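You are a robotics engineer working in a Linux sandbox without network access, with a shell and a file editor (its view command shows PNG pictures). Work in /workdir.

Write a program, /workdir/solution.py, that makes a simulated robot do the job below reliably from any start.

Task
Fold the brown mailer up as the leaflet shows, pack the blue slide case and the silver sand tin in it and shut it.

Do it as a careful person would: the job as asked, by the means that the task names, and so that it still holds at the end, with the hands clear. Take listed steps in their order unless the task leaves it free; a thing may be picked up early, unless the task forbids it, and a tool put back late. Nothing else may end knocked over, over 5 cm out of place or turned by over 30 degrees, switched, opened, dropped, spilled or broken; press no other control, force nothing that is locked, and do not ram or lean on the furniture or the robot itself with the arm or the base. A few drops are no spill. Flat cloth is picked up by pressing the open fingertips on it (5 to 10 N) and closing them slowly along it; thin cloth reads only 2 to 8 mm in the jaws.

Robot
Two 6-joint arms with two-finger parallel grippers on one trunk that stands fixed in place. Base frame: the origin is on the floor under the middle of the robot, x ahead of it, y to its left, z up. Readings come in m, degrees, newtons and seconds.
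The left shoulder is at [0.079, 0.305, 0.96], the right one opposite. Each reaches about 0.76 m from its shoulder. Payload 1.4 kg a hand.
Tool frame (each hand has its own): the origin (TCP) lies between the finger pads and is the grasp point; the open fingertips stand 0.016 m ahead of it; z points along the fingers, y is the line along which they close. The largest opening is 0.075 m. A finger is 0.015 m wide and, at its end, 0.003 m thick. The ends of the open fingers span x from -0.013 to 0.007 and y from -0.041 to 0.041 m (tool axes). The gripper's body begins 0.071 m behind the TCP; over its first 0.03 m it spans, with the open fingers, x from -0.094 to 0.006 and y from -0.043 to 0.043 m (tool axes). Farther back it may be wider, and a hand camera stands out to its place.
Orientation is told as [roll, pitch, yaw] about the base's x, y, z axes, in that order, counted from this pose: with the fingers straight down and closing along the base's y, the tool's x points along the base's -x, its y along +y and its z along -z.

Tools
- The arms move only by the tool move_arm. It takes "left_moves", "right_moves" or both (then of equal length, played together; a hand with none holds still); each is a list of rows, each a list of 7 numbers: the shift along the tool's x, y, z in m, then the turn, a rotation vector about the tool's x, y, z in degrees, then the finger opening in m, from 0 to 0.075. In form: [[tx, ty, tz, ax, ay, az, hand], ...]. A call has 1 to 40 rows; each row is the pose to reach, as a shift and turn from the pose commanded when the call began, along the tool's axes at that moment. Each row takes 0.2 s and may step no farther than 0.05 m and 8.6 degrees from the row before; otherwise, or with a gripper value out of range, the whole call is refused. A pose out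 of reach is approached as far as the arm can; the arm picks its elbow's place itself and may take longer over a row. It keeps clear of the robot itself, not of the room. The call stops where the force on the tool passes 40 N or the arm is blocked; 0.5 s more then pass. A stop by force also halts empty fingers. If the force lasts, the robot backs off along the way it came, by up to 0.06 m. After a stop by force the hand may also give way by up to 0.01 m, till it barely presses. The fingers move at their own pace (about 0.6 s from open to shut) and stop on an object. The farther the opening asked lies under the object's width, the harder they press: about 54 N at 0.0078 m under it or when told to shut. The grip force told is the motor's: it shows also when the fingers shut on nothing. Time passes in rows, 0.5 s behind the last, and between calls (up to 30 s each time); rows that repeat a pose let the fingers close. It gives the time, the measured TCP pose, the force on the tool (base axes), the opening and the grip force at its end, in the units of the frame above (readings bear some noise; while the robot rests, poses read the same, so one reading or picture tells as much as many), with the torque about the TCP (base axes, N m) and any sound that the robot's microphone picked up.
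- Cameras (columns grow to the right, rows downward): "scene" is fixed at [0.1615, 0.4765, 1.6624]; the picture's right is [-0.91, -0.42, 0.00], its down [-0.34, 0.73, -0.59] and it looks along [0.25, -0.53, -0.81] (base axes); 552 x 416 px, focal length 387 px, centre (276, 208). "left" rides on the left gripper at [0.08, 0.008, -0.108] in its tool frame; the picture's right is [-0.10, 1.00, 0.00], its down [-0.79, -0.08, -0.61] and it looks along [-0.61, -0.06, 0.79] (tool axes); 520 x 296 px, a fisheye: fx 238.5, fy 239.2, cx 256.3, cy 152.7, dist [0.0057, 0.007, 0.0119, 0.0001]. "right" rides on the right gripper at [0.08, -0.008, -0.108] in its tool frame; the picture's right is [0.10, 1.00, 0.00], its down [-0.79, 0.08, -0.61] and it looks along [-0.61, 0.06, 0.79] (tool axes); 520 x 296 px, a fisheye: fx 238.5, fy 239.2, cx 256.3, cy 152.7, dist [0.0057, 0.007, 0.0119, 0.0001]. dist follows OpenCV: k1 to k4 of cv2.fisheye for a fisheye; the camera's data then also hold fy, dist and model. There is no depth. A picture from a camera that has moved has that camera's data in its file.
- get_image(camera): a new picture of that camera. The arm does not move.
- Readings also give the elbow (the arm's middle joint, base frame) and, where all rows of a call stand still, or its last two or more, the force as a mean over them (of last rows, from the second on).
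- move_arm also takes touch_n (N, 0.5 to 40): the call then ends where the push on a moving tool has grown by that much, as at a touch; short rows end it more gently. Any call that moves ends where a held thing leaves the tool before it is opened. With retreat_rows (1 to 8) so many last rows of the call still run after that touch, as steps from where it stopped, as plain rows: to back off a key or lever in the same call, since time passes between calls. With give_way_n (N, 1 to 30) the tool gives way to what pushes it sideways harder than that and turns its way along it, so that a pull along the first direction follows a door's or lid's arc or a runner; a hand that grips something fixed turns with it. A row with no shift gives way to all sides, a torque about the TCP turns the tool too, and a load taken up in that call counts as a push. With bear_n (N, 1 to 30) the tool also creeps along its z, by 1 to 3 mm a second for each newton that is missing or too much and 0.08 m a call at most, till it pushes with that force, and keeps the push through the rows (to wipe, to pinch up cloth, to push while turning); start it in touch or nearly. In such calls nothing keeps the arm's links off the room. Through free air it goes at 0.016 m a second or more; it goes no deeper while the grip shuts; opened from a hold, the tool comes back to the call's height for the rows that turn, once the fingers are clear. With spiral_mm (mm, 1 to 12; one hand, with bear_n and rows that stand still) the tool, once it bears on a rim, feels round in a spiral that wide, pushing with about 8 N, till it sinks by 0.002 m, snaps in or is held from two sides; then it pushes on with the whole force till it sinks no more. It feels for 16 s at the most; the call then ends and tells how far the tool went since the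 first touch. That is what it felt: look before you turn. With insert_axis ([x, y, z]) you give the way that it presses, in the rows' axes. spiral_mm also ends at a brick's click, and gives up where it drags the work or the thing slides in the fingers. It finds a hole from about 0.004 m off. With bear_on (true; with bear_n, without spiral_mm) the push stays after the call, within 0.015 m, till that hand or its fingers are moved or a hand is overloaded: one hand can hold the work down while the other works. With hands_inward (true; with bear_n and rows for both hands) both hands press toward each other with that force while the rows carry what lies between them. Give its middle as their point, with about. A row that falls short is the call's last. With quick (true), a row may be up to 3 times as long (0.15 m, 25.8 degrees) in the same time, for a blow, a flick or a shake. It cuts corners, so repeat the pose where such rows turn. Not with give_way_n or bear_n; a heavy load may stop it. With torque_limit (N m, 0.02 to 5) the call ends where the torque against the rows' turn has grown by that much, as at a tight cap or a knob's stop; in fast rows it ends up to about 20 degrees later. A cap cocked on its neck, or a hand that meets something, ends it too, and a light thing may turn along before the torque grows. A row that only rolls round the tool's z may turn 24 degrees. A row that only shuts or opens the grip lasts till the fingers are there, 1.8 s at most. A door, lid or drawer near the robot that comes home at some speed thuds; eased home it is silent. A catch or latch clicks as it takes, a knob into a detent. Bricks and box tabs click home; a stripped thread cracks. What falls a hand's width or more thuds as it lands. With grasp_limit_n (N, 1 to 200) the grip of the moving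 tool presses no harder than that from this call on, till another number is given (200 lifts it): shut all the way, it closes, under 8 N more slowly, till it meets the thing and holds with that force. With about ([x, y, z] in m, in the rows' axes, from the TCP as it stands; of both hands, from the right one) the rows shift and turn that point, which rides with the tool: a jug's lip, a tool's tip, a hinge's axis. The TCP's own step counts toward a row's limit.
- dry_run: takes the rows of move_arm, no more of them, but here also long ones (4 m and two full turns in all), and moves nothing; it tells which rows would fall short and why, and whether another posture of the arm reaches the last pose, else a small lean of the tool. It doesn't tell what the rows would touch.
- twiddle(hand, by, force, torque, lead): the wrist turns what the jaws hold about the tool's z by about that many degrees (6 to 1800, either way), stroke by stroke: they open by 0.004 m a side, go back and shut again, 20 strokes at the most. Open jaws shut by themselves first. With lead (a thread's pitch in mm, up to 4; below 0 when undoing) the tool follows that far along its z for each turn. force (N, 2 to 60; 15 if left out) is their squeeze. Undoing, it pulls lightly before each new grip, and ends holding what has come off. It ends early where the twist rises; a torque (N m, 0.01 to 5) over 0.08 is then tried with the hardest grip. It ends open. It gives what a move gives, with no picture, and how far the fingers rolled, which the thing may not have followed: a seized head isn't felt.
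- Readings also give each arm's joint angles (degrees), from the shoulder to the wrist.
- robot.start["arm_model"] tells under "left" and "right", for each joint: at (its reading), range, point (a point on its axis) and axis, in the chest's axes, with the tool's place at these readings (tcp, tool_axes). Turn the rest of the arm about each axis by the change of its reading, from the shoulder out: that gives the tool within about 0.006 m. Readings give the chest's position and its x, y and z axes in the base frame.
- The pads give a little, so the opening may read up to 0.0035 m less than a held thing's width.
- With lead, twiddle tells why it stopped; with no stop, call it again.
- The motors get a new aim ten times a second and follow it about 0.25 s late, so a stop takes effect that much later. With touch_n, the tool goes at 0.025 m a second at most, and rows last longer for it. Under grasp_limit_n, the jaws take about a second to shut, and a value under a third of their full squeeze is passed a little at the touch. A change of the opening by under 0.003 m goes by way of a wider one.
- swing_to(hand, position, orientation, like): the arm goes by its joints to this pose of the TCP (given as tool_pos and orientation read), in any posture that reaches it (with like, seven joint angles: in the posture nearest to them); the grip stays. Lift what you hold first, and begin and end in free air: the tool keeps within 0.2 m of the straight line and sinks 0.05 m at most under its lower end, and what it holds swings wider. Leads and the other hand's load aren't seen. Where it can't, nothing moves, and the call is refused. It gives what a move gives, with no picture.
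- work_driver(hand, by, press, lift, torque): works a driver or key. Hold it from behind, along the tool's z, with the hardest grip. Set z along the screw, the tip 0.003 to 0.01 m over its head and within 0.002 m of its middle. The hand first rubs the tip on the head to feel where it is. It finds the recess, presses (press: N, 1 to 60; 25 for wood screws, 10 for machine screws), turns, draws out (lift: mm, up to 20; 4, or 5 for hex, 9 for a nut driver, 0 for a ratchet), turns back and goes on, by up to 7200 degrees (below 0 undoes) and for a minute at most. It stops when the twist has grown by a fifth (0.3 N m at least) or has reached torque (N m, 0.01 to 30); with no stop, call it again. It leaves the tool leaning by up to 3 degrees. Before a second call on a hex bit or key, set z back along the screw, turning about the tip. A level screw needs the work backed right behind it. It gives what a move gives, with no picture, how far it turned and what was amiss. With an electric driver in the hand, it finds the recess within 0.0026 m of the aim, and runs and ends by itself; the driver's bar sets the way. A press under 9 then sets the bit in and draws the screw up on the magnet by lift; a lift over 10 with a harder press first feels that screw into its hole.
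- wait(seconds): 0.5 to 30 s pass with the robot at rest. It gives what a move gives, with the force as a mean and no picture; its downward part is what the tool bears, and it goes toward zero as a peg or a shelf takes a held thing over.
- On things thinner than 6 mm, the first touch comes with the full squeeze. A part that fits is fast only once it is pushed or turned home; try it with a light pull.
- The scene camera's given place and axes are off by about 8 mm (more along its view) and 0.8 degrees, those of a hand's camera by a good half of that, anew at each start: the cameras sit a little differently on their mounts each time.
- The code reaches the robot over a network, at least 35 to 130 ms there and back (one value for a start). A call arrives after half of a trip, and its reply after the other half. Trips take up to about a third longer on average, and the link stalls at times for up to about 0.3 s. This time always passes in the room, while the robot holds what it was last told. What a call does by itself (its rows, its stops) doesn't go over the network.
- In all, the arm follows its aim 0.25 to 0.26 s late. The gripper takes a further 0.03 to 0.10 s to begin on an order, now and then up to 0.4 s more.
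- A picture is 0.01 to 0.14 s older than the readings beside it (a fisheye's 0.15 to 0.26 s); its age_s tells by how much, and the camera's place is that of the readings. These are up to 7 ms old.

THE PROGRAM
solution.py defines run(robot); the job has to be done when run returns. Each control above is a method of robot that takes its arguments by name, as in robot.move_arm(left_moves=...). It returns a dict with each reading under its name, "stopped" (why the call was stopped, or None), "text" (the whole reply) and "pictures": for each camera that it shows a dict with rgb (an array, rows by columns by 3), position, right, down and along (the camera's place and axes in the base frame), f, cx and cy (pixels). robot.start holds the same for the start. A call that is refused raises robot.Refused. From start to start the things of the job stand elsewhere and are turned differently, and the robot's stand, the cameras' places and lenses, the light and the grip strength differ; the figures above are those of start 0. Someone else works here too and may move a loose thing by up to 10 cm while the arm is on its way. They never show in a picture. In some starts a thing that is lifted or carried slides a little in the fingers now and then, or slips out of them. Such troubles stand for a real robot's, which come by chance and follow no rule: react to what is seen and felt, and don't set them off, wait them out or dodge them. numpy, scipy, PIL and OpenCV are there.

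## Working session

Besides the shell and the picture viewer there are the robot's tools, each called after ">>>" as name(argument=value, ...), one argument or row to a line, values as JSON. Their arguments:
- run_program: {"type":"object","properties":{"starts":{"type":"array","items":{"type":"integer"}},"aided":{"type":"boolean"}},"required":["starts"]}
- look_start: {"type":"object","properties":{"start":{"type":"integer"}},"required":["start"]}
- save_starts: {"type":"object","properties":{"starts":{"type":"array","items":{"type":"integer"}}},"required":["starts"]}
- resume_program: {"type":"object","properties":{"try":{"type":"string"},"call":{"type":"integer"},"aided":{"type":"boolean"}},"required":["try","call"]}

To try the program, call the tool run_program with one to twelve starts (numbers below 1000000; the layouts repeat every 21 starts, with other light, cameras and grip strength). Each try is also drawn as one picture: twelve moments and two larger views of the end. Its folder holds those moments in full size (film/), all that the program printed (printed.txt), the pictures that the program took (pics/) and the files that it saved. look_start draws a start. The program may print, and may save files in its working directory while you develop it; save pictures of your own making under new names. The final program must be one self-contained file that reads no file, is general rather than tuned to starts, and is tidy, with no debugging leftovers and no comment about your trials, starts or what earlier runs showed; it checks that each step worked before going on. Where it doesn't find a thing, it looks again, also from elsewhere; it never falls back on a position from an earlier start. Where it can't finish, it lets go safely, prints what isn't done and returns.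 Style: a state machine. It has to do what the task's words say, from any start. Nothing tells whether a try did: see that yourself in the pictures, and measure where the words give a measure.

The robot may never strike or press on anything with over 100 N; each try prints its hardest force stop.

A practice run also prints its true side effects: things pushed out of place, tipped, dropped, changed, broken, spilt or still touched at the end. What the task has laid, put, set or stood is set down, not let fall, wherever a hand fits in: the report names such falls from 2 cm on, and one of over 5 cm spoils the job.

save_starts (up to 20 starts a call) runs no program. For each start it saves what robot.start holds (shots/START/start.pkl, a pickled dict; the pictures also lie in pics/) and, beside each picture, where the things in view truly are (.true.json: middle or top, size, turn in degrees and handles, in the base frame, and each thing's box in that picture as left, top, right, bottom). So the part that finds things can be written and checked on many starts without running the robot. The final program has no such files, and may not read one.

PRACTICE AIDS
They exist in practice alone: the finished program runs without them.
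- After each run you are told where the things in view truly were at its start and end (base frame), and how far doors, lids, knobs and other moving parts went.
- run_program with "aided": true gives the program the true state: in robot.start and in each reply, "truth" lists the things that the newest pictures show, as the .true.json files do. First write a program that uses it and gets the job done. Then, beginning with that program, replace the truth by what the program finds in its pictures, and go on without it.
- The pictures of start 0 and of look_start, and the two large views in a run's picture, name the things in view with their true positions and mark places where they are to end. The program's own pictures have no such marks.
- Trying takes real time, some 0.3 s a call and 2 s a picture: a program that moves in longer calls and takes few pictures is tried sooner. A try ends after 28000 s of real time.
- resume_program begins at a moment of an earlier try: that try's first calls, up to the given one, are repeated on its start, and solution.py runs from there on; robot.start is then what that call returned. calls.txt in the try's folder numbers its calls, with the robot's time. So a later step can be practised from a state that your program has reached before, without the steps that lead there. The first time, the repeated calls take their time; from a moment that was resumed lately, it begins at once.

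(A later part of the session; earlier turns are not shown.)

```bash
cd /workdir; wc -l src/*.py dev/harness.py; cat mk
```

```text
  111 src/a_head.py
   58 src/b_model.py
  279 src/c_vis.py
  143 src/d_belief.py
  198 src/e_rig.py
   44 src/f_job.py
  132 src/g_walls.py
  131 src/h_ears.py
   62 dev/harness.py
 1158 total
#!/usr/bin/env python3
"""mk 'step step ...' [checkpoint-file] [extra.py]"""
import sys, glob, base64, zlib, pickle
src = ''.join(open(f).read() for f in sorted(glob.glob('/workdir/src/[a-y]_*.py')))
src += open('/workdir/dev/harness.py').read()
ck = ''
for a in sys.argv[2:]:
    if a.endswith('.py'): src += open(a).read()
    else:
        run, name = a.split('/'); f = glob.glob('/workdir/runs/%s*/ck_%s.pkl' % (run, name))[0]
        ck = base64.b64encode(zlib.compress(open(f, 'rb').read())).decode(); print(f, 'call', pickle.load(open(f, 'rb'))[2])
steps = ', '.join(s[1:] if s[0] == '@' else repr(s) for s in sys.argv[1].split())
open('/workdir/solution.py', 'w').write(src + '\nCHECKPOINT = %r\ndef run(robot):\n    dev_run(robot, [%s])\n' % (ck, steps))
compile(open('/workdir/solution.py').read(), 's', 'exec')
```

```bash
cd /workdir; cat src/a_head.py src/b_model.py src/e_rig.py
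```

```text
"""Fold the brown mailer, pack the slide case and the sand tin in it and shut it.

Lengths are in mm, angles in degrees and forces in N; only the calls to the robot use metres.
"""
import copy
import itertools
import re

import cv2
import numpy as np
from scipy import ndimage
from scipy.spatial.distance import cdist
from scipy.spatial.transform import Rotation as Rot

TABLE = 740.0
UP = np.array([0.0, 0.0, 1.0])
HANDS = ('left', 'right')
SIDE = {'left': 1, 'right': -1}
OTHER = {'left': 'right', 'right': 'left'}


class Trouble(Exception):
    """A step that can't be carried out as things stand."""


# ---------------------------------------------------------------- geometry
def turn_by(vector):
    return Rot.from_rotvec(np.radians(vector)).as_matrix()


def turn_of(R):
    return np.degrees(Rot.from_matrix(R).as_rotvec())


def rotv(axis, angle):
    return turn_by(np.asarray(axis, float) * angle / np.linalg.norm(axis))


def unit(azimuth):
    return np.array([np.cos(np.radians(azimuth)), np.sin(np.radians(azimuth)), 0.0])


def wrap(angle, period=360):
    return (angle + period / 2) % period - period / 2


def aim(azimuth, tilt, roll):
    """Tool axes: fingers tilted from straight down toward an azimuth; roll 0 has the camera above, 90 to the left."""
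    return rotv(UP, azimuth) @ rotv([0, 1, 0], -tilt) @ rotv(UP, roll) @ np.diag([1.0, -1.0, -1.0])


# ---------------------------------------------------------------- the arms
RANGES = np.array([[-148, 173], [-88, 118], [2, 175], [-88, 88], [2, 178], [-118, 118]], float)
STIFFNESS = np.array([180.0, 220.0, 180.0, 11.0, 10.5, 11.0]) * 1000    # N mm per radian
MIRROR = {'right': np.eye(3), 'left': np.diag([1.0, -1.0, 1.0])}
SHOULDER = np.array([60.0, -300.0, 960.0])
WRIST = np.array([-44.0, 0.0, -166.3])
UPPER_ARM, FOREARM, WRIST_LINK, ELBOW_KINK = 264.0, 252.2, 74.0, 13.75
TIP = np.array([1.0, 0.0, 16.0])
OPEN = 75.0


def inverse(hand, p, R):
    """Joint angles for a pose of the TCP, and how far they stay from their limits (below 0: out of reach)."""
    M = MIRROR[hand]
    p, R = M @ p, M @ R @ M
    w = p + R @ WRIST - SHOULDER
    swing = np.degrees(np.arctan2(w[1], w[0]))
    ahead, z = unit(swing), R[:, 2]
    pitch = np.arctan2(z @ ahead, z[2]) % (2 * np.pi)
    r, h = w @ ahead - 20 - WRIST_LINK * np.sin(pitch), w[2] - WRIST_LINK * np.cos(pitch)
    bend = np.arccos(np.clip((r * r + h * h - UPPER_ARM ** 2 - FOREARM ** 2) / (2 * UPPER_ARM * FOREARM), -1, 1))
    lift = np.arctan2(r, h) - np.arctan2(FOREARM * np.sin(bend), UPPER_ARM + FOREARM * np.cos(bend))
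    elbow = bend + np.radians(ELBOW_KINK)
    x0 = np.cos(pitch) * ahead - np.sin(pitch) * UP
    q = np.r_[swing, np.degrees([lift, elbow, pitch - lift - elbow, np.arccos(np.clip(z @ unit(swing + 90), -1, 1)),
                                 np.arctan2(np.cross(x0, R[:, 0]) @ z, x0 @ R[:, 0])])]
    return q, min((q - RANGES[:, 0]).min(), (RANGES[:, 1] - q).min(), UPPER_ARM + FOREARM - np.hypot(r, h))


def skeleton(q):
    """The right arm's shoulder, elbow, cuff and wrist, and the axis of the wrist's side joint."""
    def direction(angle):
        return np.sin(np.radians(angle)) * unit(q[0]) + np.cos(np.radians(angle)) * UP

    shoulder = SHOULDER + 20 * unit(q[0])
    elbow = shoulder + UPPER_ARM * direction(q[1])
    cuff = elbow + FOREARM * direction(q[1] + q[2] - ELBOW_KINK)
    return shoulder, elbow, cuff, cuff + WRIST_LINK * direction(q[1:4].sum()), direction(q[1:4].sum() + 90)


def forward(hand, q):
    """The TCP's place, the tool's axes, and the Jacobian (mm and radians per radian)."""
    shoulder, elbow, cuff, wrist, x0 = skeleton(q)
    across = unit(q[0] + 90)
    z = rotv(x0, q[4] - 90) @ (wrist - cuff) / WRIST_LINK
    x = rotv(z, q[5]) @ x0
    R = np.column_stack([x, np.cross(z, x), z])
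    p = wrist - R @ WRIST
    axes = np.array([UP, across, across, across, x0, z])
    sweep = np.cross(axes, p - np.array([SHOULDER, shoulder, elbow, cuff, wrist, wrist]))
    M = MIRROR[hand]
    return M @ p, M @ R @ M, np.vstack([M @ sweep.T, np.linalg.det(M) * M @ axes.T])


def leverage(hand, q, at):
    """Joint torques (N mm) for each newton that the tool's point `at` exerts."""
    _, R, J = forward(hand, q)
    return J[:3].T + np.cross(J[3:].T, R @ at)


# ---------------------------------------------------------------- the mailer
# Box frame, mm: origin under the middle of the base, x along its long side, y toward the lid, z up.
CARD = 3.0


def flip(points, sx=1, sy=1):
    return [(sx * x, sy * y) for x, y in points]


def symmetric(half):
    return half + flip(half, -1)[::-1]


def make_panels():
    """name -> (parent, point on the crease, direction away from the crease, outline), all as laid flat."""
    notch = [(10.5 * np.sin(a), -117.3 + 10.5 * np.cos(a)) for a in np.radians([22, 56, 90])]
    corner = [(51.5 + 22 * np.cos(a), 257.5 + 22 * np.sin(a)) for a in np.radians([0, 30, 60, 90])]
    ear = [(85, 57.5), (131, 57.5), (135.5, 62), (135.5, 99.5), (110, 114), (85, 115)]
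    wing = [(77, 119.5), (84, 120), (95, 124), (105, 130.5), (120, 148), (131.5, 163), (131.5, 195), (79, 215), (77, 215)]
    inner = [(158, 52), (219.5, 48.5), (219.5, 38), (222.5, 37), (222.5, 20), (219.5, 19)]
    panels = {
        'base': (None, (0, 0), (0, 0), symmetric([(88.3, -54.1), (88.3, 54.1)])),
        'front': ('base', (0, -54.1), (0, -1), symmetric(notch + [(85, -117.3), (85, -54.1)])),
        'back': ('base', (0, 54.1), (0, 1), symmetric([(85, 54.1), (85, 117)])),
        'lid': ('back', (0, 117), (0, 1), symmetric([(77, 117), (77, 215), (78.5, 215.5), (78.5, 221.7)])),
        'tuck': ('lid', (0, 221.7), (0, 1), symmetric([(73.5, 221.7)] + corner)),
    }
    for s, k in ((1, '+'), (-1, '-')):
        panels['wing' + k] = ('lid', (77 * s, 0), (s, 0), flip(wing, s))
        panels['front_ear' + k] = ('front', (85 * s, 0), (s, 0), flip(ear, s, -1))
        panels['back_ear' + k] = ('back', (85 * s, 0), (s, 0), flip(ear, s))
        panels['outer' + k] = ('base', (88.3 * s, 0), (s, 0), flip([(88.3, -55.5), (151.4, -55.5), (151.4, 55.5), (88.3, 55.5)], s))
        panels['top' + k] = ('outer' + k, (151.4 * s, 0), (s, 0), flip([(151.4, -52), (158, -52), (158, 52), (151.4, 52)], s))
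        panels['inner' + k] = ('top' + k, (158 * s, 0), (s, 0), flip(inner + flip(inner, 1, -1)[::-1], s))
    return {n: (parent, np.array([*at, CARD / 2]), np.array([*out, 0.0]), np.array(outline, float))
            for n, (parent, at, out, outline) in panels.items()}


PANELS = make_panels()
CREASES = [n for n in PANELS if n != 'base']


def fold(angles):
    """name -> (R, t) that takes a panel's flat coordinates to the box frame."""
    poses = {'base': (np.eye(3), np.zeros(3))}
    for name in CREASES:
        parent, at, out, _ = PANELS[name]
        R = rotv([out[1], -out[0], 0], angles.get(name, 0.0))
        Rp, tp = poses[parent]
        poses[name] = (Rp @ R, Rp @ (at - R @ at) + tp)
    return poses


def on_panel(angles, name, x, y, z=CARD / 2):
    R, t = fold(angles)[name]
    return R @ [x, y, z] + t


# ---------------------------------------------------------------- moving and looking
def hull(opening):
    """Boxes (lower and upper corner, tool axes) that enclose a hand."""
    boxes = [[(-94, -43, -101), (6, 43, -71)], [(-80, -36, -200), (-8, 36, -101)], [(0, -22, -130), (96, 22, -96)]]
    for back, thick, low, high in ((-13, 4, 6, 16), (-23, 7, -10, 6), (-35, 13, -27, -10), (-55, 18, -50, -27), (-77, 23, -71, -50)):
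        boxes += [[(back, opening / 2, low), (7, opening / 2 + thick, high)], [(back, -opening / 2 - thick, low), (7, -opening / 2, high)]]
    return np.array(boxes, float)


def hull_points(opening, count=2):
    grid = np.mgrid[0:1:count * 1j, 0:1:count * 1j, 0:1:count * 1j].reshape(3, -1).T
    return np.vstack([low + grid * (high - low) for low, high in hull(opening)])


def panel_points(name):
    outline = PANELS[name][3]
    grid = np.mgrid[outline[:, 0].min():outline[:, 0].max():14, outline[:, 1].min():outline[:, 1].max():14].reshape(2, -1).T
    rim = [np.linspace(a, b, int(np.linalg.norm(b - a) / 14) + 1, endpoint=False) for a, b in zip(outline, np.roll(outline, -1, 0))]
    return np.vstack([grid[covers(name, grid)], *rim]) @ np.eye(2, 3) + UP * CARD / 2


LIMB = 38.0
PANEL_POINTS = [panel_points(name) for name in NAMES]
RAISES = np.array([[0, 0, 0, 0, 0, 0], [0, -8, 0, 8, 0, 0], [0, -18, 2, 14, 0, 0], [0, -25, 22, 0, 0, 0], [0, -35, 5, 10, 0, 0]], float)


class Rig:
    """The robot's arms and cameras, worked in the mailer's frame through what is known of their errors."""

    def __init__(self, robot):
        self.robot, self.reading, self.belief = robot, robot.start, Belief()
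        self.command = {hand: (*self.read_pose(hand), min(self.opening(hand), OPEN)) for hand in HANDS}
        self.tones, self.mounts, self.others, self.holds = {}, {hand: [] for hand in HANDS}, {}, {}
        self.mailer = self.belief.mailer()

    def read_pose(self, hand):
        turn = Rot.from_euler('xyz', self.reading[hand + '_orientation'], degrees=True).as_matrix()
        return np.array(self.reading[hand + '_tool_pos']) * 1000, turn @ np.diag([-1.0, 1.0, -1.0])

    def opening(self, hand):
        return self.reading[hand + '_grip_width'] * 1000

    def joints(self, hand):
        return inverse(hand, *self.read_pose(hand))[0]

    def pose(self, hand, at=TIP):
        """Where a point of the tool is, and the tool's axes, in the mailer's frame."""
        p, R, _ = self.belief.true_pose(hand, self.joints(hand))
        return (p + R @ at - self.mailer.origin) @ self.mailer.axes, self.mailer.axes.T @ R

    def force(self, hand, at=TIP):
        """The force that a point of the tool exerts (mailer's frame), from how far the soft joints lag."""
        q, trust = self.joints(hand), np.array([1, 1, 1, 8, 8, 8.0])
        torque = STIFFNESS * np.radians(inverse(hand, *self.command[hand][:2])[0] - q)
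        return np.linalg.lstsq(leverage(hand, q, at) * trust[:, None], torque * trust, rcond=None)[0] @ self.mailer.axes

    def posture(self, hand, place, R, at=TIP):
        axes = self.mailer.axes
        return self.belief.joints_for(hand, self.mailer.origin + axes @ (place - R @ at), axes @ R)

    def way(self, hand, place, R, force=(0, 0, 0), grip=None, at=TIP):
        """The command that puts a point of the tool at a place of the mailer's frame, exerting a force there."""
        q, margin = self.posture(hand, place, R, at)
        if margin < 0:
            raise Trouble(f'the {hand} arm does not reach {np.round(place)}')
        return *forward(hand, q + np.degrees(leverage(hand, q, at) @ self.mailer.axes @ force / STIFFNESS))[:2], grip

    def rows(self, hand, ways, step, turn):
        rows, (p0, R0, grip) = [], self.command[hand]
        for p, R, opening in ways:
            swing, grip = turn_of(R0.T @ R), grip if opening is None else opening
            count = int(max(np.linalg.norm(p - p0) / step, np.linalg.norm(swing) / turn)) + 1
            rows += [(p0 + (p - p0) * i / count, R0 @ turn_by(swing * i / count), grip) for i in range(1, count + 1)]
            p0, R0 = p, R
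        return rows

    def move(self, ways, step=45.0, turn=8.0, hold=0, loose=False, **options):
        """Play each hand's list of commands; raises Trouble where the robot stops. With `loose`, card may leave the fingers."""
        rows = {hand: self.rows(hand, ways[hand], step, turn) for hand in ways}
        count = max(map(len, rows.values())) + hold
        rows = {hand: mine + mine[-1:] * (count - len(mine)) for hand, mine in rows.items()}
        for first in range(0, count, 40):
            moves = {}
            for hand, mine in rows.items():
                p0, R0, _ = self.command[hand]
                moves[hand + '_moves'] = [np.r_[(p - p0) @ R0 / 1000, turn_of(R0.T @ R), grip / 1000].tolist()
                                          for p, R, grip in mine[first:first + 40]]
                self.command[hand] = mine[first:first + 40][-1]
            self.reading = self.robot.move_arm(**moves, **options)
            why = self.reading['stopped'] or next((key for key in self.reading if 'out of reach' in key), None)
            if why:
                for hand in rows:
                    self.command[hand] = (*self.read_pose(hand), self.command[hand][2])
                row = re.search(r'row (\d+)', why)
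                if loose and row and 'left the tool' in why:
                    done = first + int(row.group(1))
                    return self.move({hand: mine[done:] or mine[-1:] for hand, mine in rows.items()}, step, turn, 0, done < count, **options)
                raise Trouble(f'the robot stopped: {why}')

    def go(self, hand, *ways, **options):
        self.move({hand: ways}, **options)

    def grip(self, hand, opening, **options):
        self.go(hand, (*self.command[hand][:2], opening), **options)

    def wait(self, seconds):
        self.reading = self.robot.wait(seconds=seconds)

    def limbs(self, hand, q):
        """The middles of balls that enclose the forearm and the wrist with its motor."""
        _, elbow, cuff, wrist, back = skeleton(q)
        balls = np.vstack([np.linspace(elbow, cuff, 7)[2:], (cuff + wrist) / 2, wrist, wrist - 35 * back, wrist - 66 * back]) @ MIRROR[hand]
        (read_p, read_R, _), (p, R, _) = forward(hand, q), self.belief.true_pose(hand, q)
        return (balls - read_p) @ read_R @ R.T + p

    def obstacles(self, hand):
        other = OTHER[hand]
        p, R, _ = self.belief.true_pose(other, self.joints(other))
        card = [points @ Rn.T + t for points, Rn, t in zip(PANEL_POINTS, *self.mailer.panels())]
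        skin = (self.limbs(other, self.joints(other))[:, None] + LIMB * np.vstack([np.eye(3), -np.eye(3)])).reshape(-1, 3)
        return np.vstack([*card, hull_points(self.opening(other), 3) @ R.T + p, skin, *self.others.values()])

    def clearance(self, hand, q, opening, obstacles):
        p, R, _ = self.belief.true_pose(hand, q)
        boxes, corners, near = hull(opening), hull_points(opening) @ R.T + p, (obstacles - p) @ R
        near = near[np.abs(near - [0, 0, -90]).max(1) < 160][:, None]
        gaps = np.linalg.norm(np.maximum(np.maximum(boxes[:, 0] - near, near - boxes[:, 1]), 0), axis=2)
        trunk = np.maximum(corners[:, 0] - 120, corners[:, 2] - 895).min()
        balls = self.limbs(hand, q)
        arm = min(cdist(balls, obstacles).min(), balls[:, 2].min() - TABLE) - LIMB
        return min(gaps.min(initial=60), corners[:, 2].min() - TABLE, trunk, arm)

    def route(self, hand, goal, opening, room=25.0):
        """Postures from the present one to the goal: straight in the joints where that is clear, else over the top."""
        start, obstacles = inverse(hand, *self.command[hand][:2])[0], self.obstacles(hand)
        ends = [self.clearance(hand, q, opening, obstacles) for q in (start, goal)]
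        best = (-np.inf, None)
        for i, j in sorted(np.ndindex(len(RAISES), len(RAISES)), key=sum):
            stops = np.clip([start, start + RAISES[i], goal + RAISES[j], goal], *RANGES.T)
            path = np.vstack([np.linspace(a, b, int(np.abs(b - a).max() / 5) + 2)[1:] for a, b in zip(stops, stops[1:]) if (a != b).any()] or [goal])
            places = np.array([forward(hand, q)[0] for q in (start, *path)])
            gone = np.cumsum(np.linalg.norm(np.diff(places, axis=0), axis=1))
            needed = np.minimum(room, np.minimum(ends[0] + 0.15 * gone, ends[1] + 0.15 * (gone[-1] - gone)))
            spare = np.inf
            for q, need in zip(path, needed):
                spare = min(spare, self.clearance(hand, q, opening, obstacles) - need)
                if spare < best[0]:
                    break
            best = max(best, (spare, path), key=lambda option: option[0])
            if spare > -3:
                break
        if best[0] < 5 - room:
            raise Trouble(f'the {hand} hand finds no free way')
        return best[1]

    def fly(self, hand, way):
        """Go through free air to a command."""
        grip = self.command[hand][2] if way[2] is None else way[2]
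        path = self.route(hand, inverse(hand, *way[:2])[0], grip)
        self.go(hand, *[(*forward(hand, q)[:2], grip) for q in path], hold=1)

    def rest(self, hand):
        self.fly(hand, (np.array([300.0, 420.0 * SIDE[hand], 930.0]), aim(0, 0, 180), None))

    def picture(self, camera):
        view = View(self.robot.get_image(camera=camera)['pictures'][camera], self.tones.get(camera), self.mailer if camera in HANDS else None)
        self.tones[camera] = view.tone
        if camera in HANDS:
            view.pivot, axes = self.read_pose(camera)
            view.hand, view.joints = camera, self.joints(camera)
            if self.opening(camera) > OPEN - 1 and len(self.mounts[camera]) < 5:
                self.mounts[camera] += [e for e in [mount_error(view, view.pivot, axes)] if e is not None]
            view.p = view.p + axes @ np.median(self.mounts[camera] or [np.zeros(3)], axis=0)
        return view

    def look(self, camera, search=False):
        """Take a picture and learn from it; with `search`, or where the mailer isn't as expected, seek it all over the table."""
        view = self.picture(camera)
        share = 0.0 if search else self.belief.observe(view)
        if share <= 0.45:
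            trial = copy.deepcopy(self.belief)
            found, match = search_mailer(trial.corrected(view)[0], trial.mailer(), np.arange(-40, 41, 4))
            if np.linalg.norm(found.origin - trial.mailer().origin) > 45 or not search:
                trial.loosen(PLACE, [30, 30, 15])
            share = trial.observe(view, trial.drawn_to(view, found))
            if share > 0.6:
                self.belief = trial
        self.mailer = self.belief.mailer()
        return share

    def unsure(self, place=0.0, turn=0.0, **creases):
        """Note that the mailer may have slid and turned by so much, and give creases a new (angle, doubt)."""
        self.belief.loosen(PLACE, [place, place, turn])
        for name, (angle, doubt) in creases.items():
            self.belief.assume(CREASE[name], angle, doubt)
        self.mailer = self.belief.mailer()
```

```bash
cd /workdir; cat src/f_job.py src/g_walls.py src/h_ears.py dev/harness.py
```

```text
# ---------------------------------------------------------------- the job
SIGHT = np.array([-0.55, 0.0, 0.835])
CAMERA = np.array([80.0, 0.0, -108.0])


class Job(Rig):
    def heading(self, azimuth, tilt, roll):
        """Tool axes in the mailer's frame for an azimuth of the robot's."""
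        return aim(azimuth - self.mailer.yaw, tilt, roll)

    def survey(self):
        for hand in HANDS:
            self.grip(hand, OPEN)
        for hand in sorted(HANDS, key=lambda hand: -abs(self.read_pose(hand)[0][1])):
            self.rest(hand)
        view = self.picture('scene')
        found, match = search_mailer(view, Mailer(400, 0, 0), np.arange(0, 360, 4))
        self.belief.mean[PLACE] = found.x, found.y, found.yaw
        if self.belief.observe(view) < 0.5:
            raise Trouble('the mailer is not in sight')
        self.mailer = self.belief.mailer()
        for hand in HANDS:
            seen = 0
            for q in self.viewpoints(hand):
                self.fly(hand, (*forward(hand, q)[:2], None))
                seen += self.look(hand, search=seen < 2) > 0.6
            self.rest(hand)
            if seen < 3:
                raise Trouble(f'the {hand} camera does not find the mailer')

    def viewpoints(self, hand, count=5):
        """Postures as unlike as can be from which a hand's camera overlooks the mailer, the highest first."""
        obstacles, options = self.obstacles(hand), []
        for azimuth, tilt, roll, distance in itertools.product((0, 30, 60, 90), (0, 20, 40, 60), range(0, 360, 45), (270, 330)):
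            R = self.heading(-SIDE[hand] * azimuth, tilt, roll)
            eye = np.array([0, 30, 0]) - R @ SIGHT * distance
            q, margin = self.posture(hand, eye, R, CAMERA)
            if margin > 6 and eye[2] > 170 and (self.mailer.axes @ eye)[0] < 40 and self.clearance(hand, q, OPEN, obstacles) > 45:
                options.append((eye[2], q))
        chosen = [max(options, key=lambda option: option[0])[1]]
        while len(chosen) < count:
            chosen.append(max((q for _, q in options), key=lambda q: np.linalg.norm((q - chosen) * [2, 2, 2, 1, 1, 0.6], axis=1).min()))
        return chosen[:1] + sorted(chosen[1:], key=lambda q: q[5] * np.sign(chosen[0][5]), reverse=True)

    # ------------------------------------------------------------ small skills
    def spot(self, name, x, y, z=CARD / 2, **angles):
        """A point of a panel, and the panel's inward normal, with some creases at other angles than the present ones."""
        R, t = fold(self.mailer.angles | angles)[name]
        return R @ [x, y, z] + t, R[:, 2]

    def flat_side(self, hand, place, azimuth, *tilts):
        """The roll with which the fingers' flat side faces an azimuth and the arm is farthest from its limits."""
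        return max((90, -90), key=lambda roll: min(self.posture(hand, place, aim(azimuth, tilt, roll))[1] for tilt in tilts))

    def press(self, hand, place, R, force=16.0):
        """Hold the card down with the shut fingertips."""
        place = np.array(place, float)
        self.fly(hand, self.way(hand, place + 45 * UP, R, grip=0))
        self.look(hand)
        self.go(hand, self.way(hand, place + 8 * UP, R), step=20)
        self.go(hand, self.way(hand, place, R), self.way(hand, place, R, -force * UP), step=6)

    def lift(self, hand, height=50.0):
        place, R = self.pose(hand)
        self.go(hand, self.way(hand, place + 4 * UP, R), self.way(hand, place + height * UP, R), step=20)

    def touch_table(self, hand, place, R, at):
        """Lower a fingertip till the arm lags behind; returns the height at which it stands."""
        for z in np.arange(-2.0, -15, -3):
            self.go(hand, self.way(hand, place + z * UP, R, at=at), step=5)
            height = self.pose(hand, at)[0][2]
            if height - z > 1.8:
                return height
        raise Trouble('the table is not where it was seen')

    def scoop(self, hand, name, edge, upto=42, push=8.0):
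        """Give a flap that lies flat a first bend: a fingertip bears against its cut edge and lifts it by friction."""
        _, hinge, out, _ = PANELS[name]
        edge = np.array([*edge, 0.0])
        length, azimuth = (edge - hinge) @ out, np.degrees(np.arctan2(-out[1], -out[0]))
        roll = self.flat_side(hand, edge, azimuth, -4, -20)
        R = aim(azimuth, -4, roll)
        at = np.array([0.0, -2 * np.sign(out @ R[:, 1]), 16.0])
        self.fly(hand, self.way(hand, edge + 10 * out + 40 * UP, R, grip=0, at=at))
        self.look(hand)
        self.go(hand, self.way(hand, edge + 8 * out + 5 * UP, R, at=at), step=20)
        edge[2] = self.touch_table(hand, edge + 8 * out, R, at)
        self.go(hand, *[self.way(hand, edge + gap * out, R, -force * out - 1.5 * UP, at=at) for gap, force in ((8, 0), (0, 1), (0, push))], step=4)
        edge += out * ((self.pose(hand, at)[0] - edge) @ out)
        self.go(hand, self.way(hand, edge, R, -push * out - 1.5 * UP, at=at), step=4)
        edge += out * ((self.pose(hand, at)[0] - edge) @ out)
        ways = []
        for angle in range(3, upto + 1, 3):
            turn = rotv(np.cross(out, UP), angle)
            R = aim(azimuth, -np.clip(angle - 3, 4, 20), roll)
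            ways.append(self.way(hand, edge + length * (turn @ out - out), R, turn @ (min(1.2, angle / 12) * UP - push * out), at=at))
        self.go(hand, *ways, step=6)
        self.say('arc', hand, at=at)
        place = self.pose(hand, at)[0]
        self.go(hand, self.way(hand, place + 3 * turn @ out, R, at=at), self.way(hand, place + 25 * out + 10 * UP, R, at=at), step=10)
        self.unsure(2, 1, **{name: (0.5 * upto - 5, 8)})
        self.look(hand)
        return self.mailer.angles[name] > 9

    def against(self, hand, name, x, y, angle, R):
        """The command that bears against the front or back wall's outer face and holds it at an angle."""
        place, normal = self.spot(name, x, y, -2.0, **{name: angle})
        return self.way(hand, place, R, normal * (50 + 0.9 * angle + 11 * max(angle - 137, 0)) / (abs(y) - 54) - UP * np.clip(angle - 110, 0, 20) / 20)

    # ------------------------------------------------------------ front and back wall
    def sideways(self):
        """The hands at the front wall and at the lid, and the mailer's x toward the robot, while the lid points to one side."""
        return ('right', 'left', -1) if self.mailer.axes[1, 1] > 0 else ('left', 'right', 1)

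    def scoop_tuck(self):
        first, second, near = self.sideways()
        self.press(first, (20 * near, 145, 4), aim(90, 50, -90 * near))
        assert self.scoop(second, 'tuck', (20 * near, 279.5))
        self.lift(first)

    def raise_front(self):
        first, second, near = self.sideways()
        x = 32 * near
        self.fly(first, self.way(first, (x, -150, 70), aim(90, 20, -90 * near)))
        self.press(second, (x, 25, 4), aim(-90, 50, 90 * near))
        assert self.scoop(first, 'front', (x, -117.3))
        R = aim(90, 52, -90 * near)
        self.fly(first, self.way(first, (x, -135, 20), R))
        self.go(first, self.way(first, (x, -126, 4), R), self.way(first, (x, -108, 4), R), step=10)
        self.go(first, *[self.against(first, 'front', x, -102, a, aim(90, np.interp(a, [30, 90], [52, 58]), -90 * near)) for a in range(10, 131, 10)], step=12)
        self.go(first, *[self.against(first, 'front', x, -102, a, aim(90, 58, -90 * near)) for a in (140, 148, 156)], step=4)
        self.say('bend', first)
        self.unsure(2, 1, front=(150, 4), **{'front_ear' + k: (-30, 10) for k in '+-'})
        self.lift(second)
        self.say('left', first)
        self.look(second)

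    def raise_back(self):
        first, second, near = self.sideways()
        x = 15 * near

        def axes(tilt):
            return aim(-90 - near * np.interp(tilt, [52, 70], [0, 10]), tilt, 90 * near)

        def polar(angle, radius, tilt, push=0.0):
            along = rotv([1, 0, 0], angle) @ [0, 1, 0]
            return self.way(second, [x, 54.1, 1.5] + radius * along, axes(tilt), push * np.cross([1, 0, 0], along))

        self.fly(second, self.way(second, (x, 300, 25), axes(52)))
        self.look(second)
        self.go(second, *[self.way(second, (x, y, z), axes(tilt)) for y, z, tilt in ((290, 7, 54), (260, 8, 56), (230, 17, 66), (197, 29, 75))], step=10)
        self.say('under', second, first)
        for part in (((20, 143, 76), (30, 143, 76), (40, 142, 74)), ((55, 141, 70), (70, 141, 66)), ((85, 140, 66), (95, 139, 66), (106, 139, 66))):
            self.go(second, *[polar(*p, 1.0) for p in part], step=15)
            self.say('lift', second, first)
        self.go(second, *[polar(*p) for p in ((90, 140, 66), (75, 141, 66), (60, 142, 70), (42, 142, 74), (40, 52, 74))], step=15)
        self.say('back', second, first)
        for part in (((50, 48, 72), (65, 48, 70)), ((80, 48, 66), (95, 48, 60), (110, 48, 60)), ((120, 48, 60),)):
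            self.go(second, *[self.against(second, 'back', x, 54 + r, a, axes(tilt)) for a, r, tilt in part], step=15)
            self.say('bend', second, first)
        RA, R = self.pose(first)[1], axes(60)

        def both(*pairs):
            self.move({first: [self.against(first, 'front', 32 * near, -102, a, RA) for a, _ in pairs],
                       second: [self.against(second, 'back', x, 102, a, R) for _, a in pairs]}, step=5)

        both((148, 124), (140, 130), (134, 136), (132, 142))
        self.wait(12)
        self.say('held', second, first)
        both((128, 130), (118, 118), (104, 104))
        self.move({first: [self.way(first, (32 * near, -90, 50), RA)], second: [self.way(second, (x, 90, 50), R)]}, step=8)
        self.unsure(4, 2, front=(88, 4), back=(80, 4), lid=(0, 3), tuck=(15, 6), **{'front_ear' + k: (-15, 8) for k in '+-'})
        self.move({first: [self.way(first, (32 * near, -170, 80), RA)], second: [self.way(second, (x, 190, 80), R)]}, hold=1)
        self.look(first)
        self.look(second)

    # ------------------------------------------------------------ ears
    def pinch(self, hand, wall, place, R, lead):
        """Grip the front or back wall, coming in by `lead`, and so stand it upright."""
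        place, self.holds[hand] = np.array(place, float), (np.array(place, float), R, np.array(lead, float))
        self.fly(hand, self.way(hand, place + lead, R, grip=OPEN))
        self.look(hand)
        self.go(hand, self.way(hand, place + 0.7 * np.array(lead), R, grip=50), self.way(hand, place, R), step=15)
        self.go(hand, self.way(hand, place, R, grip=25), self.way(hand, place, R, grip=12), self.way(hand, place, R, grip=0), hold=3, loose=True)
        if not 0.8 < self.opening(hand) < 5:
            raise Trouble(f'the {wall} wall is not between the fingers')
        self.unsure(2.5, 1, **{wall: (90, 2)})
        return place

    def let_go(self, hand, lead, opening=30):
        place, R = self.pose(hand)
        self.go(hand, self.way(hand, place, R), self.way(hand, place, R, grip=opening), hold=2, loose=True)
        self.go(hand, self.way(hand, place + lead, R), step=20)

    def carry(self, hand, place, R):
        """Slide the mailer by its gripped front wall toward its work place, lid at the far side, as far as the wrist turns."""
        start, ways = self.mailer, []
        change = np.array([self.depth - start.x, -start.y, wrap(-90 - start.yaw)])
        for k in np.linspace(0, 1, int(np.abs(change * [1, 1, 3]).max() / 12) + 2):
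            last, self.mailer = self.mailer, Mailer(*self.belief.mean[PLACE] + k * change, start.angles)
            if k and self.posture(hand, place, R)[1] < 3:
                self.mailer = last
                break
            ways.append(self.way(hand, place + UP, R))
        self.go(hand, *ways, hold=1)
        self.belief.mean[PLACE] = self.mailer.x, self.mailer.y, self.mailer.yaw
        self.unsure(4, 2)

    depth = 420.0

    def turn_box(self):
        hand, other, near = self.sideways()
        self.rest(other)
        R = aim(90 - 90 * near, 0, 0)
        self.carry(hand, self.pinch(hand, 'front', (30 * near, -54.1, 39), R, 65 * UP), R)
        self.say('turned', hand)
        self.let_go(hand, 50 * UP, OPEN)
        self.unsure(4, 1, front=(87, 3), back=(77, 5))
        self.look(hand)
        self.rest(hand)

    def hold_box(self, side):
        """The hand of the other side grips the front wall and presses it down."""
        hand, R = HANDS[side < 0], aim(90 - 90 * side, 32, 180)
        place = self.pinch(hand, 'front', (-38 * side, -54.1, 39), R, 65 * UP)
        self.carry(hand, place, R)
        self.go(hand, self.way(hand, place, R, -6 * UP), step=5)
        self.say('hold', hand)
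        return place, R

    def hold_back(self, side):
        hand, R = HANDS[side < 0], aim(90 - 90 * side, 54, 0)
        self.let_go(hand, 60 * UP)
        self.unsure(2, 1, front=(87, 3))
        place = self.pinch(hand, 'back', (-72 * side, 54.1, 41), R, (-85 * side, 0, 10))
        self.go(hand, self.way(hand, place, R, -6 * UP), step=5)
        self.say('hold', hand)
        self.held = place, R

    def bear(self, hand, point, normal, R, force, grip=None):
        """The command with which the shut fingertips bear on a surface point, pushing along its normal."""
        x, y, _ = normal @ R
        return self.way(hand, point - normal * (5.5 * abs(x) + 2.8 * abs(y)), R, force, grip)

    def fold_ear(self, side, wall, upto=154):
        hand, name, R = HANDS[side > 0], wall + '_ear' + '-+'[side > 0], aim(90 + 90 * side, 39, 14 * side)
        x, y = side * 124, {'front': -71, 'back': 71}[wall]

        def at(angle, push=1.0):
            point, normal = self.spot(name, x, y, 0, **{name: angle})
            return self.bear(hand, point, normal, R, push * (17 + 0.3 * angle) / 39 * normal, 0)

        first = self.mailer.angles[name] - 20
        start = self.spot(name, x, y, -3, **{name: first})[0]
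        self.fly(hand, self.way(hand, start + [35 * side, 0, 12], R, grip=0))
        self.look(hand)
        self.go(hand, self.way(hand, start, R), *[at(a) for a in np.arange(first + 20, upto, 10)], at(upto), step=8, hold=8)
        self.say('swept', hand)
        self.go(hand, *[at(a) for a in (135, 120, 105, 90)], self.way(hand, (135 * side, y * 0.25, 20), R), step=10, hold=1)
        self.unsure(1.5, 1, **{name: (85, 6), wall: (self.mailer.angles[wall] - 2, 4)})
        self.look(hand)

    def fold_ears(self, side):
        self.held = self.hold_box(side)
        for wall in ('back', 'front'):
            self.fold_ear(side, wall)

    def swap(self, side):
        hand = HANDS[side < 0]
        self.let_go(hand, self.holds[hand][2], 50)
        for hand in HANDS:
            self.rest(hand)

    # ------------------------------------------------------------ side walls
    def fold_side(self, side):
        holder, hand, k = HANDS[side < 0], HANDS[side > 0], '-+'[side > 0]
        held, held_axes = self.held

        def tipped(angle, press):
            turn, pivot = rotv([0, -side, 0], angle), np.array([-88.3 * side, 0, 0])
            return self.way(holder, pivot + turn @ (held - pivot), turn @ held_axes, -press * UP)

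        def tips(upper, tilt, opening):
            """The command that has the upper fingertip at a place (outward, up) of the side wall's section."""
            x, z = np.array(upper) + opening / 2 * np.array([np.cos(np.radians(tilt)), -np.sin(np.radians(tilt))])
            return self.way(hand, np.array([side * x, -6, z]), aim(90 + 90 * side, tilt, 90 * side) @ rotv([0, 1, 0], -np.interp(tilt, [30, 60], [30, 22])), grip=opening)

        def arc(angle, radius):
            return 88.3 + radius * np.cos(np.radians(angle)), 1.5 + radius * np.sin(np.radians(angle))

        self.fly(hand, tips((250, 20), 54, 0))
        self.look(hand)
        self.go(holder, tipped(0, 2), tipped(7, 2), step=2, turn=1, hold=1)
        self.say('tipped', holder)
        self.go(hand, tips((235, 11), 54, 0), tips((203, 11), 54, 0), step=10)
        self.go(holder, tipped(0, 2), tipped(0, 7), step=2, turn=1)
        self.say('under', hand, holder)
        self.go(hand, *[tips(arc(a, r), t, w) for a, r, t, w in ((15, 115, 60, 0), (30, 116, 66, 0), (45, 116, 68, 0), (60, 116, 68, 0), (72, 116, 66, 30), (85, 116, 64, 70))], step=12)
        self.say('up', hand, holder)
        for part in ((((78, 117), 66, 70), ((56, 109), 60, 70)), (((39, 92), 42, 70), ((30, 68), 29, 70)), (((35, 39), 12, 57), ((46, 25), 3, 45)), (((56, 17), 0, 35), ((62, 13), 0, 29))):
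            self.go(hand, *[tips(*p) for p in part], step=6, turn=4, loose=True)
            self.say('over', hand)
        self.go(hand, tips((76, 13), 0, 15), tips((85, 13), 0, 0), hold=4, loose=True)
        self.say('pinch', hand, holder)
        self.let_go(hand, (0, -25, 75))
        self.unsure(2, 1, **{n + k: (90, 4) for n in ('outer', 'top', 'inner', 'front_ear', 'back_ear')})
        self.look(hand)

# ======================= dev harness
import pickle, base64, zlib, traceback
np.set_printoptions(precision=1, suppress=True, linewidth=170)
TN = {'front wall': 'front', 'back wall': 'back', 'lid': 'lid', 'tuck flap': 'tuck'}
for _k, _s in (('left', '-'), ('right', '+')):
    TN.update({_k + ' lid wing': 'wing' + _s, _k + ' front ear': 'front_ear' + _s, _k + ' back ear': 'back_ear' + _s, _k + ' outer wall': 'outer' + _s, _k + ' wall top': 'top' + _s, _k + ' inner wall': 'inner' + _s})
class Spy:
    def __init__(s, robot, n=0):
        s._r, s.n, s.start, s.Refused, s.ang, s.fresh, s.box, s.T = robot, n, robot.start, robot.Refused, {}, {}, None, {}
        s.note(robot.start)
    def note(s, r):
        T = {t['name']: t for t in r.get('truth', [])}
        if not T: return
        s.T.update(T)
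        s.fresh = {v: T['brown mailer ' + k]['now'] for k, v in TN.items() if 'brown mailer ' + k in T}; s.ang.update(s.fresh)
        if 'brown mailer' in T: m = T['brown mailer']; s.box = np.array([m['centre'][0] * 1000, m['centre'][1] * 1000, m['yaw'], m['tilt'], m['centre'][2] * 1000 - 741])
    def __getattr__(s, name):
        def call(**kw):
            r = getattr(s._r, name)(**kw); s.n += 1; s.note(r)
            snd = [l for l in r.get('text', '').split('\n') if any(w in l for w in ('sound', 'heard', 'click', 'leant', 'thud', 'stopped'))]
            if snd: print('   SOUND', s.n, snd)
            return r
        return call
def short(n): return n.replace('front_ear', 'fe').replace('back_ear', 'be').replace('outer', 'o').replace('inner', 'i').replace('wing', 'w')
class Dev(Job):
    gauge = np.zeros(3); quiet = False
    def boxerr(s):
        b = s.robot.box
        if b is None: return ''
        d = s.belief.mean[:3] - b[:3] - s.gauge; d[2] = wrap(d[2]); d[:2] = d[:2] @ s.mailer.axes[:2, :2]
        return 'box err %.0f %.0f %.1f' % tuple(d) + (' TILT %d z%.0f' % (b[3], b[4]) if b[3] else '')
    def say(s, tag, *hs, at=TIP):
        if s.quiet: return
        print('%d %s' % (s.robot.n, tag), *['%s%s F%s w%.1f' % (h[0].upper(), s.pose(h, at)[0], s.force(h, at), s.opening(h)) for h in hs], '|', s.boxerr(), ' '.join('%s=%.0f' % (short(k), v) for k, v in s.robot.fresh.items() if abs(v) > 1.5))
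    def picture(s, camera):
        v = Job.picture(s, camera); s.shots.append(dict(n=s.robot.n, cam=camera, prior=copy.deepcopy(s.belief.__dict__), ang=dict(s.robot.ang), fresh=dict(s.robot.fresh), box=s.robot.box, view={k: getattr(v, k) for k in ('p', 'pivot', 'hand', 'joints', 'tone')})); return v
    def look(s, camera, *a, **k):
        q = Job.look(s, camera, *a, **k); s.shots[-1]['post'] = copy.deepcopy(s.belief.__dict__)
        if not s.quiet: print('%d look %s %.2f' % (s.robot.n, camera, q), s.boxerr(), ' '.join('%s=%.0f(%+.0f~%.0f)' % (short(k), v, s.mailer.angles[k] - v, s.belief.cov[CREASE[k], CREASE[k]] ** 0.5) for k, v in s.robot.fresh.items() if abs(v) > 1.5 or abs(s.mailer.angles[k]) > 2))
        return q
    def save(s, name):
        d = {k: v for k, v in s.__dict__.items() if k not in ('robot', 'shots', 'belief', 'mailer', 'reading')}
        d['reading'] = {k: v for k, v in s.reading.items() if k not in ('pictures', 'truth')}
        pickle.dump((d, s.belief.__dict__, s.robot.n, s.robot.ang), open('ck_%s.pkl' % name, 'wb')); print('CHECKPOINT', name, 'call', s.robot.n, 't=%.0f' % s.reading['time'])
def dev_run(robot, steps):
    spy = Spy(robot); j = Dev(spy); j.shots = []
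    if CHECKPOINT:
        d, b, spy.n, ang = pickle.loads(zlib.decompress(base64.b64decode(CHECKPOINT))); j.__dict__.update(d); j.belief.__dict__.update(b); j.mailer = j.belief.mailer(); spy.ang = ang | spy.ang
    try:
        for st in steps:
            name = st if isinstance(st, str) else st.__name__
            j.quiet = name.startswith('-'); name = name.lstrip('-')
            if isinstance(st, str):
                f, *args = name.split(':'); getattr(j, f)(*[eval(a) for a in args]); name = name.replace(':', '').replace("'", '')
            else: st(j)
            if name == 'survey' and spy.box is not None:
                j.gauge = j.belief.mean[:3] - spy.box[:3]; j.gauge[2] = wrap(j.gauge[2]); print('gauge', j.gauge, 'box', j.belief.mean[:3])
            j.save(name)
    except Exception:
        print('call', spy.n, traceback.format_exc()[-700:])
    pickle.dump(j.shots, open('shots.pkl', 'wb'))
```

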